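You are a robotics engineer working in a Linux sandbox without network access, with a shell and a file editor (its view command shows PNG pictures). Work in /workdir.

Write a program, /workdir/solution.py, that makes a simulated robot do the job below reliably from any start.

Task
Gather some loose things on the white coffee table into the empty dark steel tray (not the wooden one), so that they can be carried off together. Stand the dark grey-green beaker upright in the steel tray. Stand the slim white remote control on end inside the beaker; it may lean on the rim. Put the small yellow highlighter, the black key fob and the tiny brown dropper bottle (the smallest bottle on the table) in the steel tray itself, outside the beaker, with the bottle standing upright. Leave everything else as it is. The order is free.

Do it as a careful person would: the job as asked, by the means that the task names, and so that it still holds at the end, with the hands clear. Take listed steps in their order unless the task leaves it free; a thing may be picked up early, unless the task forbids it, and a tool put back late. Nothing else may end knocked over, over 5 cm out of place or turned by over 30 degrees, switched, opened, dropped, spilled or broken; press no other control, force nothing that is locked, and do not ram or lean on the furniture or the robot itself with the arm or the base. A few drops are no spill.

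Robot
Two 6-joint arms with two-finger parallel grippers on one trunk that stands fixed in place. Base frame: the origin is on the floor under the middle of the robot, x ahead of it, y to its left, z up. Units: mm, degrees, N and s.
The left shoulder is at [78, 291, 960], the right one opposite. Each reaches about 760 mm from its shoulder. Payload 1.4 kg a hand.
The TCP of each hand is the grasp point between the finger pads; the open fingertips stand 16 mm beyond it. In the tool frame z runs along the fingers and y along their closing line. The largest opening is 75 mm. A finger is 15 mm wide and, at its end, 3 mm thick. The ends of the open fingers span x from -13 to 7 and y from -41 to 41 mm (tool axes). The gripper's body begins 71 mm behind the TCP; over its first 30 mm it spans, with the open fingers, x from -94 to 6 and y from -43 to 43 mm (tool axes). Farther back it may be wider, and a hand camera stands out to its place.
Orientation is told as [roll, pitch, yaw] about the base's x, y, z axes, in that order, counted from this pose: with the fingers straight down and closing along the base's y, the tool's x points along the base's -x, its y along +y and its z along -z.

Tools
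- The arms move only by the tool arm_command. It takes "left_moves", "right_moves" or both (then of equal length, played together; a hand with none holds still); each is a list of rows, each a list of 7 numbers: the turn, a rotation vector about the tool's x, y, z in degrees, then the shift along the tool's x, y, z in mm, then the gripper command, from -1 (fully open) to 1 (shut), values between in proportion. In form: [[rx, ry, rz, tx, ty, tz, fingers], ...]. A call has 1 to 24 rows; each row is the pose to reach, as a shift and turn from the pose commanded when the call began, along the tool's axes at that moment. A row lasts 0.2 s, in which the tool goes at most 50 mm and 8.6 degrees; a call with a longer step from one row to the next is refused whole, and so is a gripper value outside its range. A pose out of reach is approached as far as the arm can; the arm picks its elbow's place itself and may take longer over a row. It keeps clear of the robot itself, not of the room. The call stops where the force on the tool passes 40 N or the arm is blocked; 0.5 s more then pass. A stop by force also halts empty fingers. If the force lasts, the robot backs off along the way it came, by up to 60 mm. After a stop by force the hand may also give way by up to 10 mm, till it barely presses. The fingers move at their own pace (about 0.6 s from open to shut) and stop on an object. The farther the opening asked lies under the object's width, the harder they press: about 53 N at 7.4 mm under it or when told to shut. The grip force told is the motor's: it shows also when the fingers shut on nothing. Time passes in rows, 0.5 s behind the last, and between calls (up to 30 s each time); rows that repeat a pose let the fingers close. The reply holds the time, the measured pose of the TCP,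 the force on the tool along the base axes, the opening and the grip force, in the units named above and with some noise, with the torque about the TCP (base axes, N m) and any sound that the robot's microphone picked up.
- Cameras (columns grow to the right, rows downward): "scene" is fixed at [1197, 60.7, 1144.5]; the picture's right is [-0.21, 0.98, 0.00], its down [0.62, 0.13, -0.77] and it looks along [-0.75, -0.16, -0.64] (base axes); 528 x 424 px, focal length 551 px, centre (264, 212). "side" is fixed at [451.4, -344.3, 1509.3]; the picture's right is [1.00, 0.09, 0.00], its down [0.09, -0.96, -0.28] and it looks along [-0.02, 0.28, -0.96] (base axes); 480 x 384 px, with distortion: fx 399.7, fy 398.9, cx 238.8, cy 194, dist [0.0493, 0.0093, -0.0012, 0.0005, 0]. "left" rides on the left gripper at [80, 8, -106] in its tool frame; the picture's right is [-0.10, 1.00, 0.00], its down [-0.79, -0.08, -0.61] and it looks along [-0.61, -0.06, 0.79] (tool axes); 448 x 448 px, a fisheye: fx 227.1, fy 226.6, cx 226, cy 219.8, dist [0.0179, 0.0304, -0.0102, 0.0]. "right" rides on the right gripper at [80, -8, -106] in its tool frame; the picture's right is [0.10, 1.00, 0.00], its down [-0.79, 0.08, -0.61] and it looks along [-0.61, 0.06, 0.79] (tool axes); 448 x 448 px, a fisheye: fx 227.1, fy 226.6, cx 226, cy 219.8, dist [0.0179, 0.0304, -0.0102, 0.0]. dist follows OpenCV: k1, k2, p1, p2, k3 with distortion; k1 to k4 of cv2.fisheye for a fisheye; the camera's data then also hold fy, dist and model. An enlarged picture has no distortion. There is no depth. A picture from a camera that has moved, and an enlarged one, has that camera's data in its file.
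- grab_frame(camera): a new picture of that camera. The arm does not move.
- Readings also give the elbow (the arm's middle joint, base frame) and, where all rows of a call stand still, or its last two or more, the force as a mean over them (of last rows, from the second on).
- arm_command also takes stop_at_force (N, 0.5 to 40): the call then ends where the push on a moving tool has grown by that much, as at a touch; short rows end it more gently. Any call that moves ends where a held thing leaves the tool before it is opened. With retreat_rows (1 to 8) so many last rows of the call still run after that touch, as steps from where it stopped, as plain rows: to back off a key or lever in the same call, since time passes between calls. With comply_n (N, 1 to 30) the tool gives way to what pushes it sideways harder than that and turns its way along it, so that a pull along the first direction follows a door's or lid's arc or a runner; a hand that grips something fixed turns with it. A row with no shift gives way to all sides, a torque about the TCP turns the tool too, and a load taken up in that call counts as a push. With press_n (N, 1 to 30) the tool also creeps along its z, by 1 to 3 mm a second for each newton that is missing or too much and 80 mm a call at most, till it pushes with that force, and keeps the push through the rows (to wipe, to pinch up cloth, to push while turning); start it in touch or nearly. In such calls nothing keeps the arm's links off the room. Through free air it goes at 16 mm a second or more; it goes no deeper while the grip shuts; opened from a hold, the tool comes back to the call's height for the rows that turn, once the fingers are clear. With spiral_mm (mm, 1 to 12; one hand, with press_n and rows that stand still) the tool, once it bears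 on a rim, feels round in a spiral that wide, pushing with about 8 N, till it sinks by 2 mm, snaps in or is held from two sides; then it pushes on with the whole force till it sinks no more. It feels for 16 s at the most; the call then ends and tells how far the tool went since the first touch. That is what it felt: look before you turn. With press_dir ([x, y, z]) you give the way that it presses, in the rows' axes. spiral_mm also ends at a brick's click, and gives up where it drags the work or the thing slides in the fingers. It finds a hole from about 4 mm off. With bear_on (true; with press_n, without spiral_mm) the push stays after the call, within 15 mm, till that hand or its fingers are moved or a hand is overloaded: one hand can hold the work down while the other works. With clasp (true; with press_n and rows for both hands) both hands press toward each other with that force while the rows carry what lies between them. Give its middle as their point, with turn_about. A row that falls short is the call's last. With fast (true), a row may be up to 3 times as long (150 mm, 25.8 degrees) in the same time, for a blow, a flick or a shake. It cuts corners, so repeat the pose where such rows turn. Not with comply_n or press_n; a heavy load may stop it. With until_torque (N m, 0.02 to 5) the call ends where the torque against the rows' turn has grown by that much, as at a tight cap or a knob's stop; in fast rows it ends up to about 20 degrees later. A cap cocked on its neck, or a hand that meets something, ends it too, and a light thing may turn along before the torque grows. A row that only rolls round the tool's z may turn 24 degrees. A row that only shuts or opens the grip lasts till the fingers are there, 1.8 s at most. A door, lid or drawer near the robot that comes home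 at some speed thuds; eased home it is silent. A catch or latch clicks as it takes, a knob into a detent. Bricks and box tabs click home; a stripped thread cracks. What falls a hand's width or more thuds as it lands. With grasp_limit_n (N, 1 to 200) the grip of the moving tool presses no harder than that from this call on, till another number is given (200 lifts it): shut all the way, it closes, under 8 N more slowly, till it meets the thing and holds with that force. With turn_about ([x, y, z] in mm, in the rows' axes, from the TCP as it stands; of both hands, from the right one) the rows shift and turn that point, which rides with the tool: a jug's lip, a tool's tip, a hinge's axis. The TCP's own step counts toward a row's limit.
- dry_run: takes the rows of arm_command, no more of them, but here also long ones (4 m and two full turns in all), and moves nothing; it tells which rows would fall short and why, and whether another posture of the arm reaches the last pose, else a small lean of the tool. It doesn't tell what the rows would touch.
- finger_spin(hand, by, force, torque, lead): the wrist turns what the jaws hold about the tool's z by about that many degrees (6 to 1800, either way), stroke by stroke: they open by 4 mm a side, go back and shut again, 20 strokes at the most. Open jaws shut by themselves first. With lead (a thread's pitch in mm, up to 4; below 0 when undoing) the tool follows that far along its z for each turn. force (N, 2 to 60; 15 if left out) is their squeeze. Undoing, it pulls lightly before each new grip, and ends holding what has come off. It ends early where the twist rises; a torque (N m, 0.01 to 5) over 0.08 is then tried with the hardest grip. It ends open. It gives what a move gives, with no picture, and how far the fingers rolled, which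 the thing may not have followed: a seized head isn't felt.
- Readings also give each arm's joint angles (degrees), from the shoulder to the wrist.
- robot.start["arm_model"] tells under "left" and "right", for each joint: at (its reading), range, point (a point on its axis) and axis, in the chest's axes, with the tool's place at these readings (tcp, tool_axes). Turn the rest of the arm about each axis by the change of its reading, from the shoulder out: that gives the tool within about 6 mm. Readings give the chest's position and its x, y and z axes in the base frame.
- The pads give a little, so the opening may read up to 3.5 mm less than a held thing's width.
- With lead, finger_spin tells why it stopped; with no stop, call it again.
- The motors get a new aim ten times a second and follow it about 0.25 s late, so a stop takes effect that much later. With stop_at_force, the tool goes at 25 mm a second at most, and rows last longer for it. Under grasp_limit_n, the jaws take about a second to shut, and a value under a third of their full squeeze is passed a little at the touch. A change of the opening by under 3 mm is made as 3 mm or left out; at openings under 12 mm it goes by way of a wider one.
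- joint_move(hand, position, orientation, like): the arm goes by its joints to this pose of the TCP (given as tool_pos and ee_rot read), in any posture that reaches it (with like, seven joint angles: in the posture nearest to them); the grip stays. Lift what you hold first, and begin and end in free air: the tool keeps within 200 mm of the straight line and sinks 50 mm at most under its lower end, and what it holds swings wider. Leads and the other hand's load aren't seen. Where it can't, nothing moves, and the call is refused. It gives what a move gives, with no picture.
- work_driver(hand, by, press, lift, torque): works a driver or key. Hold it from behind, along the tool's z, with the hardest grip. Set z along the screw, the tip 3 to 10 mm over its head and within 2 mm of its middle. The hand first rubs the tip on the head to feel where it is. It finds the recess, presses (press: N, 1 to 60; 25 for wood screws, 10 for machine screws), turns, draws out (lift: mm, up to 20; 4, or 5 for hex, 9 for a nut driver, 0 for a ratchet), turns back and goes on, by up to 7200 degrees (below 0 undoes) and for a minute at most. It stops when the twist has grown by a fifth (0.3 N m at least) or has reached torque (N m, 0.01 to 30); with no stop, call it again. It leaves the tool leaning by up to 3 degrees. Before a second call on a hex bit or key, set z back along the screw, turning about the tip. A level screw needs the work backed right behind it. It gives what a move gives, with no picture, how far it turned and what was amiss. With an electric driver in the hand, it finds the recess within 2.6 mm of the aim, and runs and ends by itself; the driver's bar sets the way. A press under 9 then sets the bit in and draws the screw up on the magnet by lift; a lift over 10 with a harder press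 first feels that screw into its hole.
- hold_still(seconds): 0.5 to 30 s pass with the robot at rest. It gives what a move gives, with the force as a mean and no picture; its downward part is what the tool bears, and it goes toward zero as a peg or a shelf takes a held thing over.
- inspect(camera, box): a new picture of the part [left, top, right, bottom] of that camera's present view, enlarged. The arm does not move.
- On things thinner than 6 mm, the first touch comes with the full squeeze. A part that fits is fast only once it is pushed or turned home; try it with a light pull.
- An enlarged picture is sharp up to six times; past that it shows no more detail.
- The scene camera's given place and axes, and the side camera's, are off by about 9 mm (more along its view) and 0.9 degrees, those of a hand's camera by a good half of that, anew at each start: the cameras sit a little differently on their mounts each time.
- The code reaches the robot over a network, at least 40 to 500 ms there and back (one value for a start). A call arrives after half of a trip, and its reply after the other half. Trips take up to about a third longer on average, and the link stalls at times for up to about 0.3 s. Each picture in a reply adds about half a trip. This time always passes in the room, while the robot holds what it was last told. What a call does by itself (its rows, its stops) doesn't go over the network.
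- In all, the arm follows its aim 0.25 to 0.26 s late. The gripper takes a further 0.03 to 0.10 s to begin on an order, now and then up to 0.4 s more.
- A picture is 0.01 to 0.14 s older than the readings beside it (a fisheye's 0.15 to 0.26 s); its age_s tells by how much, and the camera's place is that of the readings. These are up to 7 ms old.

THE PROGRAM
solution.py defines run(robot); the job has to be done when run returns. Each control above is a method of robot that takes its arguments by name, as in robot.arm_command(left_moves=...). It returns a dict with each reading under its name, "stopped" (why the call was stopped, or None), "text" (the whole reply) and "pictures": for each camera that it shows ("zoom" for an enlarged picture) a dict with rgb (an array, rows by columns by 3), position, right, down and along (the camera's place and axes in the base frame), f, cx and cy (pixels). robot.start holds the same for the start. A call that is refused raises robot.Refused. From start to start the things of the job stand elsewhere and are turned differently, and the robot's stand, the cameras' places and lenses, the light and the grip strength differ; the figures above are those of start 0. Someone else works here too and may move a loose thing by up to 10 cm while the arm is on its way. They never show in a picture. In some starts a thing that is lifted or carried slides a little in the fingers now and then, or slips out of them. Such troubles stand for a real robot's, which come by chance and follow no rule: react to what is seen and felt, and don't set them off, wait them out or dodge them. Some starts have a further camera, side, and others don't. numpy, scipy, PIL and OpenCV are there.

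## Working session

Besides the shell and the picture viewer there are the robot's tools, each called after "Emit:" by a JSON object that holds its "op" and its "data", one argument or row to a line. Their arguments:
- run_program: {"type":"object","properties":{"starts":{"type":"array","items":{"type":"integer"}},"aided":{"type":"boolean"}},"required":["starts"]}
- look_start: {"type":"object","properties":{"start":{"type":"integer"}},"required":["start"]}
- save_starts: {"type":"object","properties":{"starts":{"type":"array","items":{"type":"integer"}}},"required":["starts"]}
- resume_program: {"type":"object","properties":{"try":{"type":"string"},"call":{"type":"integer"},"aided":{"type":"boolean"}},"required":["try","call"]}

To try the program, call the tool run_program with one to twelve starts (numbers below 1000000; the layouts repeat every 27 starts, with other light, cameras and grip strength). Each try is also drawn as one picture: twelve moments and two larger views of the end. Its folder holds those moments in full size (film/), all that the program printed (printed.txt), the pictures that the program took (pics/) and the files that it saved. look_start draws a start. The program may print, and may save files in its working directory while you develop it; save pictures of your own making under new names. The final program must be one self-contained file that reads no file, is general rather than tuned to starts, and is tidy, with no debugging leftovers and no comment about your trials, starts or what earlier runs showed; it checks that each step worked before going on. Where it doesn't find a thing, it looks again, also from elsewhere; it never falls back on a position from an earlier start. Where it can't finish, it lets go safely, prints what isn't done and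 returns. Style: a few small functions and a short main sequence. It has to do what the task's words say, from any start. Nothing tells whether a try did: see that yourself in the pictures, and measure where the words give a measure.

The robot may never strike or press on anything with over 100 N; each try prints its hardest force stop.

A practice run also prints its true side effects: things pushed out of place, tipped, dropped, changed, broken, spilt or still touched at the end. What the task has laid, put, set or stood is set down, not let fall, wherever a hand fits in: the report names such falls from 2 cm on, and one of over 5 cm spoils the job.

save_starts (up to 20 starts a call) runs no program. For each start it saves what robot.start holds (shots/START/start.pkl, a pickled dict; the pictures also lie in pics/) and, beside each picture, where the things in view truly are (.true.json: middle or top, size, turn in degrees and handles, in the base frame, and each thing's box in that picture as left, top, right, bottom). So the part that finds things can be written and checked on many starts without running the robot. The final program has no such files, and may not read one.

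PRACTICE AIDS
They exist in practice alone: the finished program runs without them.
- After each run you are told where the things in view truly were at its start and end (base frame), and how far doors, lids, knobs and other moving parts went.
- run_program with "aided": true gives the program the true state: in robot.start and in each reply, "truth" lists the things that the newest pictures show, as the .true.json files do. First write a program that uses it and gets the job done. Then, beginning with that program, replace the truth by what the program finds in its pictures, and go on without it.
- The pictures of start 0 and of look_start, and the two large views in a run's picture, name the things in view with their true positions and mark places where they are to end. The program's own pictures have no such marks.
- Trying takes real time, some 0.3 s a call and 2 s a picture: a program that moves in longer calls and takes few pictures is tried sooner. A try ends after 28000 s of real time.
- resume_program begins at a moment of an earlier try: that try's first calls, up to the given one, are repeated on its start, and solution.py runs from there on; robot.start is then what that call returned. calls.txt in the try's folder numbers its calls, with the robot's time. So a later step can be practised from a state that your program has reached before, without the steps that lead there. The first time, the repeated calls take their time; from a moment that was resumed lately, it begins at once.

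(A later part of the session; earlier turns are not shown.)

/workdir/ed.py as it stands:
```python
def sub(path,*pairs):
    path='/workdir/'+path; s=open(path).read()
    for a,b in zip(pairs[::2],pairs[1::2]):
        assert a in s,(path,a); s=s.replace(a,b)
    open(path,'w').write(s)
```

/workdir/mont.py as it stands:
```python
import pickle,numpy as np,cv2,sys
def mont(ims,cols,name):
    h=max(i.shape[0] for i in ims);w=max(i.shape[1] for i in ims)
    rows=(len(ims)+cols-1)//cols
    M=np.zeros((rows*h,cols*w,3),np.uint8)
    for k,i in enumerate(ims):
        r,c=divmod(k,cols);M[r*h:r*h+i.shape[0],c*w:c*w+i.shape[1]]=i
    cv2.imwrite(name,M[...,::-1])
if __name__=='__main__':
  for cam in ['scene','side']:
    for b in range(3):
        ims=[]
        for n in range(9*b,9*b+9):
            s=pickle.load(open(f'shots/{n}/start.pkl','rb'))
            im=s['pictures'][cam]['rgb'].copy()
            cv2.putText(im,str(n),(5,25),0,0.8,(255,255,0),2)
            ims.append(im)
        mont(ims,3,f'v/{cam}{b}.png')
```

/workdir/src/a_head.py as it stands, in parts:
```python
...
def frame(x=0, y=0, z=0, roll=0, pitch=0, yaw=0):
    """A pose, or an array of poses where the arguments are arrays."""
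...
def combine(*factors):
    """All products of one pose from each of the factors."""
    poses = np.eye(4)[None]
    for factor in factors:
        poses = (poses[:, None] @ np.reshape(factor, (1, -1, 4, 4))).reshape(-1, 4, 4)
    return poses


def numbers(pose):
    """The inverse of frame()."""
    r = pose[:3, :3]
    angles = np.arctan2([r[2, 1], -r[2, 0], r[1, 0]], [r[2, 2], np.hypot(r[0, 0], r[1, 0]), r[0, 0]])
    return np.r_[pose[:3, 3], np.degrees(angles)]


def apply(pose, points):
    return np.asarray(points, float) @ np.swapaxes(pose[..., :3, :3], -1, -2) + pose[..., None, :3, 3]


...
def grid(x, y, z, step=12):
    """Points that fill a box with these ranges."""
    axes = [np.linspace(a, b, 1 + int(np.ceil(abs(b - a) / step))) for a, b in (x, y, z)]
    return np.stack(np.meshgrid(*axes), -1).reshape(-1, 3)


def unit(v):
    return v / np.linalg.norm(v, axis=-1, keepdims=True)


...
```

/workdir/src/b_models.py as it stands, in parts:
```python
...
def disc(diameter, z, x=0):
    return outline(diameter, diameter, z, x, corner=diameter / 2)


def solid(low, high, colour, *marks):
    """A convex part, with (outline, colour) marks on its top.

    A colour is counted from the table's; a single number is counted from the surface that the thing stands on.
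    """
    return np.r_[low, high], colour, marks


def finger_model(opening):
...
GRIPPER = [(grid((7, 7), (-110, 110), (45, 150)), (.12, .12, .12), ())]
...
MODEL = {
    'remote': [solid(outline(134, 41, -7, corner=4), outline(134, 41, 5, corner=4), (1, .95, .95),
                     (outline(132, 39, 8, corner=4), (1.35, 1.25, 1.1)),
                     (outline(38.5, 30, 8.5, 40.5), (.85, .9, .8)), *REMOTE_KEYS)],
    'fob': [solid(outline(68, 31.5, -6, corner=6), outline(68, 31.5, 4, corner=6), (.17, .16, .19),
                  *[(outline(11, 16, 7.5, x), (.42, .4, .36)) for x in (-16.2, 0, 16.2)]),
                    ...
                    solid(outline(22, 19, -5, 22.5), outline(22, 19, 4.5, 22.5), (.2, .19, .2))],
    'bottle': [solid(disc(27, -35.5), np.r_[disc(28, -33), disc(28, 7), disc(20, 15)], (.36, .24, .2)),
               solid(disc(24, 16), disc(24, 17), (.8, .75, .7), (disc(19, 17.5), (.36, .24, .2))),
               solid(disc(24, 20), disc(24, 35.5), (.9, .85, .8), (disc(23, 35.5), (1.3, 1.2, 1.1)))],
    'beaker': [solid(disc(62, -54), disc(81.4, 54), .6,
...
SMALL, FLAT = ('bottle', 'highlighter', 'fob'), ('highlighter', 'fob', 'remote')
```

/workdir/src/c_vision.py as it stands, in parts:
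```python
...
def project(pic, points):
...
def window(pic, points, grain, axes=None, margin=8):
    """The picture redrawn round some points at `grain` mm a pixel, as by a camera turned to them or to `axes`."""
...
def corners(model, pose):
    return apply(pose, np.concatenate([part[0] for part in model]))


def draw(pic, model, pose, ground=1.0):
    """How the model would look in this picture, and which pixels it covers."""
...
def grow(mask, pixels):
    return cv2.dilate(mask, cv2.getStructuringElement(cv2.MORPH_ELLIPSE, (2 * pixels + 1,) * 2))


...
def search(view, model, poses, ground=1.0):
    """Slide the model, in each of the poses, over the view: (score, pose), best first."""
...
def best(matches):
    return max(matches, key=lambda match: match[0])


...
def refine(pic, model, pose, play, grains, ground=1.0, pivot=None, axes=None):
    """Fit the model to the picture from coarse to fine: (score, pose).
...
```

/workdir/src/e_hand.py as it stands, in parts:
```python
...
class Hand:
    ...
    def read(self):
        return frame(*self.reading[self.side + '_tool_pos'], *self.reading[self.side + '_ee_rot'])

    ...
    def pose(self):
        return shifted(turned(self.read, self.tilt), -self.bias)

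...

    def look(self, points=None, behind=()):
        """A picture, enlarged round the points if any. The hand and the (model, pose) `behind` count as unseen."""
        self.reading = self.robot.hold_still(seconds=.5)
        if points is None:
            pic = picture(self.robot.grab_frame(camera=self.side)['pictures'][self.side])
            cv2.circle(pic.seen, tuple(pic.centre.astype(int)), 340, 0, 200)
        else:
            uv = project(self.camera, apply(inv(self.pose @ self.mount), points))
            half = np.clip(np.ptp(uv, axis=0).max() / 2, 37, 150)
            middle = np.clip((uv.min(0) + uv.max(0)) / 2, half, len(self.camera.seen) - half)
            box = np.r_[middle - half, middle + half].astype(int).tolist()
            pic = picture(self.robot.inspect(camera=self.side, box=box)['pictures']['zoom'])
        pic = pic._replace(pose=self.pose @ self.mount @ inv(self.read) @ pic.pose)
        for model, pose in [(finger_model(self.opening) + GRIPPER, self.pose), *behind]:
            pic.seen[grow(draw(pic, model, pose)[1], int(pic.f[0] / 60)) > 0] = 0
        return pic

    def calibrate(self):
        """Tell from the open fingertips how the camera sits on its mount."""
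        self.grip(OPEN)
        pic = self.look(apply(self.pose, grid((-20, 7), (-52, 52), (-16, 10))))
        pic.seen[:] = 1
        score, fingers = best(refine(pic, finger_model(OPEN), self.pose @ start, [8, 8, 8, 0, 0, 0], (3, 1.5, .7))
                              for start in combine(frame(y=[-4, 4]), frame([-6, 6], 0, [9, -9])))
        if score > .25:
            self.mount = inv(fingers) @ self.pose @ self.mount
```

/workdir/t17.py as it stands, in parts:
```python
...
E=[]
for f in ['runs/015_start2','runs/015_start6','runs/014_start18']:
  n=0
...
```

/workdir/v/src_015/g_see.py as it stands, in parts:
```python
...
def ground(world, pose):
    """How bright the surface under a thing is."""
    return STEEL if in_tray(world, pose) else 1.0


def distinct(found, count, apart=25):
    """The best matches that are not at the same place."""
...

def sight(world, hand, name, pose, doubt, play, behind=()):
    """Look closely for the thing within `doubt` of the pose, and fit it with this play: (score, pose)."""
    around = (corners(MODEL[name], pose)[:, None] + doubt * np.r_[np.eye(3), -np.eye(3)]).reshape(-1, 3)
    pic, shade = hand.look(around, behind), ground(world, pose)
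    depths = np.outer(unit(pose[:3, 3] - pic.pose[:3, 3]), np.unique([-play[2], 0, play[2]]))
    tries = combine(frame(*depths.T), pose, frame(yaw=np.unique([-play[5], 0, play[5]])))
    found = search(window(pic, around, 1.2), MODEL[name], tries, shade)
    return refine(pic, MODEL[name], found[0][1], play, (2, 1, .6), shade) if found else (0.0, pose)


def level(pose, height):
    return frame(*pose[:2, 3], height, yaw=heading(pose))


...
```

View /workdir/v/a.jpg

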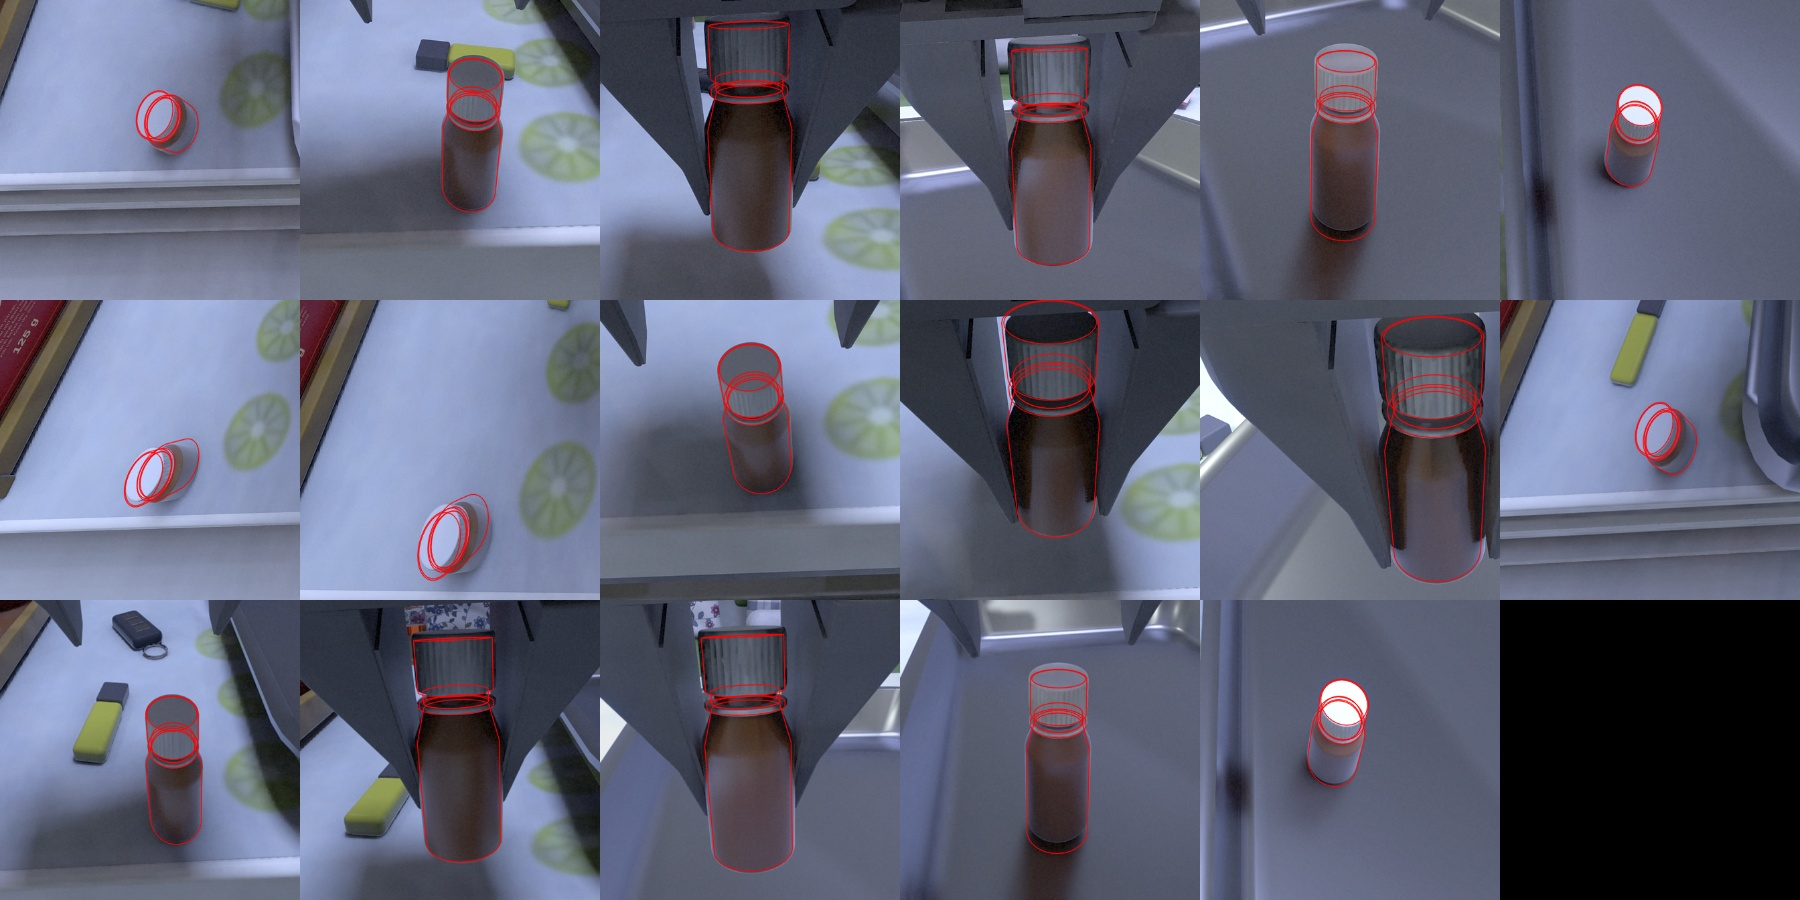

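```bash
cd /workdir && python3 - <<'EOF'
from ed import sub
sub('src/b_models.py','''[solid(disc(27, -35.5), np.r_[disc(28, -33), disc(28, 7), disc(20, 15)], (.36, .24, .2)),
               solid(disc(24, 16), disc(24, 17), (.8, .75, .7), (disc(19, 17.5), (.36, .24, .2))),
               solid(disc(24, 20), disc(24, 35.5), (.9, .85, .8), (disc(23, 35.5), (1.3, 1.2, 1.1)))]''',
'''[solid(disc(27.5, -35.5), np.r_[disc(27.5, 4), disc(21, 15)], (.36, .24, .2)),
               solid(disc(24, 15), disc(24, 16.5), (.7, .7, .7)), solid(disc(20, 16.5), disc(20, 20), (.2, .13, .11)),
               solid(disc(24, 20), disc(24, 35.5), (.68, .68, .68), (disc(23, 35.5), (1, 1, 1)))]''')
sub('src/e_hand.py','''        for model, pose in [(finger_model(self.opening) + GRIPPER, self.pose), *behind]:
''','''        for model, pose in [(GRIPPER + finger_model(self.opening) * (not between), self.pose), *behind]:
''','''    def look(self, points=None, behind=()):
        """A picture, enlarged round the points if any. The hand and the (model, pose) `behind` count as unseen."""''',
'''    def look(self, points=None, behind=(), between=False):
        """A picture, enlarged round the points if any.

        The hand and each (model, pose) of `behind` count as unseen; the fingers hide nothing that is `between` them.
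        """''','''        pic = self.look(apply(self.pose, grid((-20, 7), (-52, 52), (-16, 10))))
        pic.seen[:] = 1
''','''        pic = self.look(apply(self.pose, grid((-20, 7), (-52, 52), (-16, 10))), between=True)
''')
s=open('src/g_see.py').read(); i=s.index('def sight('); j=s.index('def level(')
open('src/g_see.py','w').write(s[:i]+'''def surroundings(name, pose, doubt):
    return (corners(MODEL[name], pose)[:, None] + doubt * np.r_[np.eye(3), -np.eye(3)]).reshape(-1, 3)


def match(pic, name, pose, doubt, play, shade, pivot=None):
    """Seek the thing within about `doubt` of the pose, and fit it with this play: (score, pose)."""
    depths = np.outer(unit(pose[:3, 3] - pic.pose[:3, 3]), [-.7 * doubt, 0, .7 * doubt])
    tries = combine(frame(*depths.T), pose, frame(yaw=np.unique([-play[5], 0, play[5]])))
    found = search(window(pic, surroundings(name, pose, doubt), 1.2), MODEL[name], tries, shade)
    found = [(score, seen) for score, seen in found if np.linalg.norm((seen - pose)[:3, 3]) < 1.8 * doubt]
    starts = [pose] + [seen for _, seen in distinct(found, 2, 6)]
    _, seen = best(refine(pic, MODEL[name], start, play, (2, 1.2), shade, pivot) for start in starts)
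    return refine(pic, MODEL[name], seen, play, (.6,), shade, pivot)


def sight(world, hand, name, pose, doubt, behind=()):
    """Look closely for a thing that rests near this pose: (score, pose)."""
    pic = hand.look(surroundings(name, pose, doubt), behind)
    return match(pic, name, pose, doubt, [10, 10, 10, 2, 2, 10 * (name in FLAT)], ground(world, pose))


'''+s[j:])
EOF
cat > t16.py <<'EOF'
# redo logged close looks with the present code
from dv import *
kinds=sys.argv[1].split(',')
for f in sys.argv[2:]:
  for i,e in enumerate(pickle.load(open(f+'/log.pkl','rb'))):
    if e['kind'] not in kinds and not('name' in e and e['name'] in kinds): continue
    pic=Picture(*e['pic']); n=e['name']; H=e['hand']; p=e['pose'].copy(); t0=time.time()
    if e['kind']=='check_load':
        pic.seen[:]=1; pic.seen[grow(draw(pic,GRIPPER+finger_model(e['opening'])*(n=='beaker'),H)[1],int(pic.f[0]/60))>0]=0
        s,q=match(pic,n,p,10,[8,4,8,3,4,3],e['shade'],H)
        r=inv(H)@q; ax=r[:3,0]; mid=r[2,3]-r[0,3]*ax[2]/ax[0]
        print(f[5:],i,n[:4],f"{e['score']:.2f}>{s:.2f}",numbers(inv(H)@e['pose']),numbers(r),f'mid {mid:.1f}' if n in FLAT else '',f'{time.time()-t0:.1f}s')
    else:
        s,q=match(pic,n,p,max(e['doubt'],35*(e['kind']!='locate')),[10,10,10,2,2,10*(n in FLAT)],e['shade'])
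        print(f[5:],i,e['kind'][:7],n[:4],f"{e['score']:.2f}>{s:.2f}",(e['fit']-p)[:3,3],(q-p)[:3,3],numbers(inv(p)@q)[3:],f'{time.time()-t0:.1f}s')
EOF
python3 t16.py check_load runs/015* runs/014* & python3 t16.py approach,confirm,sight_beaker runs/015* > v/o.txt; wait; cat v/o.txt
```

```text
015_start2 8 bott 0.47>0.48 [ 4.5 -0.3 -4.2 -0.1 25.3  0. ] [ 6.4 -0.8  5.4  4.7 25.4  7.5]  0.7s
015_start2 10 bott 0.47>0.48 [ 9.  -0.2  0.9 11.9 26.9 22. ] [10.1 -1.3 -0.  13.4 29.6 23. ]  0.6s
015_start2 24 high 0.61>0.58 [  0.9  -3.5 -12.3  -1.2  19.   -0.5] [ -7.8   0.3 -15.8  -1.2  19.6   0.4] mid -18.5 0.6s
015_start2 26 high 0.62>0.58 [ -3.5  -0.4 -24.7  -0.9  16.6   0.9] [ -6.1  -2.2 -18.6  -4.1  19.5   0.1] mid -20.7 0.5s
015_start2 40 fob 0.61>0.60 [ 20.2  -5.6 -19.5  -1.8  24.8   0.3] [ 18.6  -0.9 -27.   -1.3  23.8  -1.4] mid -18.8 0.8s
015_start2 42 fob 0.65>0.61 [ 20.3  -1.  -29.3  -0.8  23.2  -1.1] [ 17.5  -2.3 -26.9  -1.4  23.5  -1.2] mid -19.3 0.6s
015_start2 52 beak 0.66>0.65 [  1.8  33.6 -52.9  -2.    7.   30.1] [  1.6  30.  -47.6  -2.7   7.9  28.8]  2.1s
015_start2 54 beak 0.61>0.55 [  3.5  32.6 -50.5  -0.9   7.   38.1] [ 15.8  40.2 -63.4  -3.2   2.6  35.1]  2.0s
015_start2 58 remo 0.82>0.80 [-46.5  -2.8 -15.8  -0.  -10.6  -0.1] [-46.1  -0.7 -27.9  -0.7 -13.8   1.3] mid -16.6 1.0s
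015_start2 60 remo 0.49>0.44 [-46.   -0.4 -28.1   1.4 -13.8   1.3] [-46.    0.4 -30.    0.9 -17.7   0.1] mid -15.3 1.9s
015_start6 45 bott 0.40>0.45 [ 4.4  0.6 -4.1 -0.1  5.1  0.1] [10.5 -0.2  4.7  2.6  9.8  3.8]  0.8s
015_start6 47 bott 0.39>0.18 [ 34.   22.4 -24.3   1.5   7.   -9.3] [ 29.2  23.8 -17.3  -5.7   7.3 -25.6]  1.3s
015_start6 55 high 0.61>0.59 [ -3.6  -0.1 -10.8   1.1  14.2   0.1] [ -6.6   0.4 -20.1   0.7  17.9   0.9] mid -22.3 0.7s
015_start6 57 high 0.61>0.59 [ -2.4  -0.1 -29.2  -0.5  14.7   0.6] [ -4.1  -0.9 -21.6  -1.2  17.9   0.1] mid -23.0 0.5s
015_start6 62 fob 0.66>0.64 [  2.2   1.6 -12.    0.5  14.7   0. ] [  2.7   0.1 -20.1  -1.9  16.8  -0.3] mid -19.3 0.8s
015_start6 64 fob 0.70>0.69 [  5.1  -0.  -23.5  -2.2  16.   -0.3] [  3.6  -0.5 -21.9  -2.4  16.5  -0.1] mid -20.8 0.7s
015_start6 81 beak 0.46>0.48 [-22.1  36.  -45.9  -4.5  30.1   0.2] [-16.4  37.3 -46.4  -3.1  27.9   0.2]  2.8s
015_start6 83 beak 0.46>0.49 [-14.8  37.7 -47.3  -4.1  27.   -2. ] [-17.1  37.5 -46.2  -4.1  28.4  -2.6]  1.9s
015_start6 93 remo 0.77>0.75 [-45.   -0.1 -21.1   0.3 -15.6   0.1] [-40.8  -2.  -23.7   0.5 -12.    2.5] mid -15.0 1.4s
015_start6 102 remo 0.76>0.75 [-45.5  -1.4 -21.   -0.4 -15.3   0.1] [-44.1  -2.  -23.6   0.1 -13.    2.4] mid -13.4 1.1s
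015_start6 104 remo 0.50>0.49 [-44.1  -1.9 -23.7   1.7 -12.7   2.4] [-44.7  -1.6 -23.4   1.6 -13.1   2.3] mid -13.0 1.5s
015_start6 106 remo 0.51>0.50 [-44.6  -1.4 -23.7   2.9 -12.4   2.3] [-44.6  -1.7 -23.6   1.4 -12.7   2. ] mid -13.5 1.6s
015_start6 108 remo 0.51>0.50 [-44.7  -1.4 -23.8   4.3 -12.8   2. ] [-44.8  -1.2 -23.4   4.8 -12.7   1.9] mid -13.3 1.1s
014_start18 9 bott 0.38>0.50 [ 3.8  1.3 -3.7 -0.2 30.6  0.2] [ 0.6 -0.4  5.  -3.  26.8 -7.9]  0.7s
014_start18 11 bott 0.46>0.49 [ 7.9 -1.2 -7.  -0.1 28.4 -6.6] [  4.6  -0.2  -1.1  -5.7  32.8 -12.3]  1.1s
015_start2 7 approac bott 0.54>0.61 [  4.7 -12.3  -8.6] [  3.6 -12.   -7.1] [ 3.3  3.8 -0.3] 0.7s
015_start2 11 confirm bott 0.50>0.59 [1.3 0.2 3.4] [ 1.7 -0.   3.2] [ 1.1  1.2 -0. ] 0.8s
015_start2 12 approac high 0.07>0.22 [ -1.9 -11.1  36.5] [ -2.2 -14.1  40. ] [-0.7 17.4  6.7] 0.5s
015_start2 17 approac high 0.65>0.65 [ 0.4 -0.3 -3.8] [-2.7  0.4 -0.1] [-4.8 -4.2  3.7] 0.4s
015_start2 18 confirm high -0.12>0.34 [-10.8  27.7   2. ] [-4.9 34.  -1.5] [ 23.  -17.2  50.7] 0.7s
015_start2 23 approac high 0.63>0.65 [ 2.6 -1.1 -7. ] [-3.5 -1.3  0.9] [ 0.8 -0.6  0.1] 0.6s
015_start2 27 confirm high 0.69>0.69 [ 2.4 -2.6  1.7] [ 1.7  3.8 10.6] [0.1 2.5 0.5] 0.4s
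015_start2 28 approac fob 0.65>0.67 [-5.1  3.2  9.3] [-5.3  3.2 10.3] [ 1.4 -0.8  0.9] 1.1s
015_start2 29 approac fob 0.64>0.66 [-0.2 -0.1 -0.6] [-1.   0.1  1.3] [ 0.4 -0.  -0.3] 0.9s
015_start2 30 approac fob 0.64>0.66 [-0.5  0.   0.8] [-1.3  0.3  2.5] [ 1.   0.4 -1.1] 0.7s
015_start2 31 approac fob 0.63>0.66 [-0.6  0.3  0.1] [-0.1  0.1  0.1] [ 0.9 -0.7  0.4] 0.6s
015_start2 32 confirm fob -0.04>0.06 [-20.6 -28.4   1.7] [-34.4 -20.2 -30.8] [ -9.4   6.5 -11.6] 0.7s
015_start2 37 approac fob 0.56>0.56 [ 1.9  8.9 -1.7] [-5.5  8.8  1.6] [-1.  -0.4 -0.7] 0.8s
015_start2 38 confirm fob 0.59>0.59 [-7.  -3.1  0.4] [-8.9 -3.2  1.4] [-2.   0.2 -5.1] 0.6s
015_start2 39 approac fob 0.61>0.65 [ 1.7  1.1 -2.7] [-1.  -2.2  0.8] [ 1.5 -0.1  2.1] 0.6s
015_start2 43 confirm fob 0.58>0.60 [ 4.9  1.5 -7. ] [ 2.5  6.  -3.3] [1.3 0.4 1.7] 0.6s
015_start2 50 approac beak 0.76>0.75 [ 18.5 -11.  -17.3] [ 18.7 -11.  -17.4] [-0.2 -2.3  0. ] 2.0s
015_start2 51 approac beak 0.77>0.78 [ 0.  -1.9 -0.6] [ 0.9 -2.2 -1. ] [-0.9 -2.6 -0. ] 1.3s
015_start2 55 confirm beak 0.69>0.66 [ 1.9  1.8 10.1] [2.3 1.2 9.8] [ 0.7 -3.3 -0. ] 1.2s
015_start2 56 approac remo 0.77>0.77 [-26.9 -23.1   2.3] [-26.8 -23.2   2.4] [ 1.7 -3.4 -0.9] 0.9s
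015_start2 57 approac remo 0.82>0.83 [ 2.  -1.6 -1.4] [ 2.1 -1.7 -1.6] [ 0.7 -3.1  0.2] 0.9s
015_start2 59 sight_b beak 0.09>0.41 [-41.2   8.   36.8] [22.3 48.6 23.8] [6.5 1.  0. ] 1.4s
015_start6 44 approac bott 0.39>0.44 [ 14.4  -3.6 -15. ] [ 15.2  -3.4 -16. ] [-2.8  8.2  0.1] 0.7s
015_start6 48 confirm bott -0.00>0.62 [ 18.3 -16.7  12. ] [-20.8 -38.9  -7.2] [-5.7  1.1  0.3] 0.7s
015_start6 53 approac high 0.60>0.63 [ 35.5  13.5 -26. ] [ 31.   13.8 -17.3] [0.5 2.4 0.5] 0.3s
015_start6 54 approac high 0.64>0.65 [5.3 0.1 2.4] [-0.9  2.2 11.7] [-0.1  3.3 -0.1] 0.3s
015_start6 58 confirm high 0.66>0.65 [ -3.7   0.8 -15.3] [-7.1 -4.4 -5.2] [0.  0.4 4.4] 0.4s
015_start6 59 approac fob 0.67>0.68 [ 2.9 18.8 -9.8] [ 0.9 16.9 -7.5] [0.  1.5 3.4] 0.6s
015_start6 60 confirm fob 0.64>0.65 [-8.1  3.1  1.3] [-9.1  2.2  2.6] [-0.7  1.5  1.1] 0.8s
015_start6 61 approac fob 0.64>0.68 [-4.9 -1.8  2.4] [-7.9 -1.5  6.5] [-2.2  4.3 -1.2] 0.6s
015_start6 65 confirm fob 0.65>0.69 [-6.4  1.8  6.2] [-10.2   1.8  10.6] [ 4.1  0.8 -0.9] 0.5s
015_start6 79 approac beak 0.71>0.71 [ 14.4 -20.8 -11.3] [ 14.5 -20.8 -11.3] [ 0.3 -1.4  0. ] 1.4s
015_start6 80 approac beak 0.71>0.73 [-0.9 -1.5  0.9] [-1.4 -1.6  1.1] [ 0.2 -1.1  0. ] 1.5s
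015_start6 84 confirm beak 0.62>0.64 [1.8 2.  2.8] [2.3 2.5 2.5] [-1.5 -2.3 -0. ] 2.0s
015_start6 85 approac remo 0.05>0.05 [-6.4  0.8  9.6] [-7.7  0.8 10.8] [ -9.1 -12.   -2.9] 1.8s
015_start6 92 approac remo 0.78>0.79 [  6.3 -17.  -17.8] [  6.4 -17.  -17.9] [ 2.4  3.9 -2.5] 1.4s
015_start6 100 approac remo 0.77>0.78 [  2.8 -20.6 -18.7] [  2.8 -20.6 -18.7] [ 3.7  2.7 -1.9] 1.5s
015_start6 101 approac remo 0.80>0.80 [-1.8 -1.9  0.8] [-1.9 -1.9  1.1] [ 2.5  2.6 -0.1] 1.0s
015_start6 103 sight_b beak 0.51>0.45 [ 3.  20.4  1. ] [ 5.6 21.7  0. ] [1.7 2.1 0. ] 1.6s
015_start6 105 sight_b beak 0.47>0.46 [ 4.9 -7.   1.3] [12.4 -1.6 -2. ] [ 1.1  1.2 -0. ] 1.1s
015_start6 107 sight_b beak 0.48>0.46 [-2.1  1.7  0.4] [11.1 10.9 -5.7] [0.9 0.6 0. ] 1.2s
```

```bash
cd /workdir && cat > t18.py <<'EOF'
from dv import *
ims=[]
for f in ['runs/015_start2','runs/015_start6']:
  for i,e in enumerate(pickle.load(open(f+'/log.pkl','rb'))):
    if e.get('name')=='beaker' and e['kind']!='locate' and i not in(51,80,105):
        pic=Picture(*e['pic']); im=pic.rgb.astype(float); im=(255*(im/np.percentile(im,97)).clip(0,1)**.6).astype(np.uint8)
        s,q=match(pic,'beaker',e['fit'] if i!=59 else e['pose'],10 if i!=59 else 35,[10,10,10,2,2,0],e['shade']); 
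        for o in (disc(81.4,54),disc(62,-54)):
            for u in project(pic,apply(q,o)): cv2.circle(im,tuple(u.astype(int).tolist()),1,(255,0,0),-1)
        im=cv2.resize(im[::-1,::-1],(400,400)); cv2.putText(im,f"{f[-7:]} {i} {e['kind']} {s:.2f}",(2,14),0,.5,(255,255,0),1); ims.append(im)
mont(ims[:12],4,'v/a.jpg')
EOF
python3 t18.py
```

```text
(no output)
```

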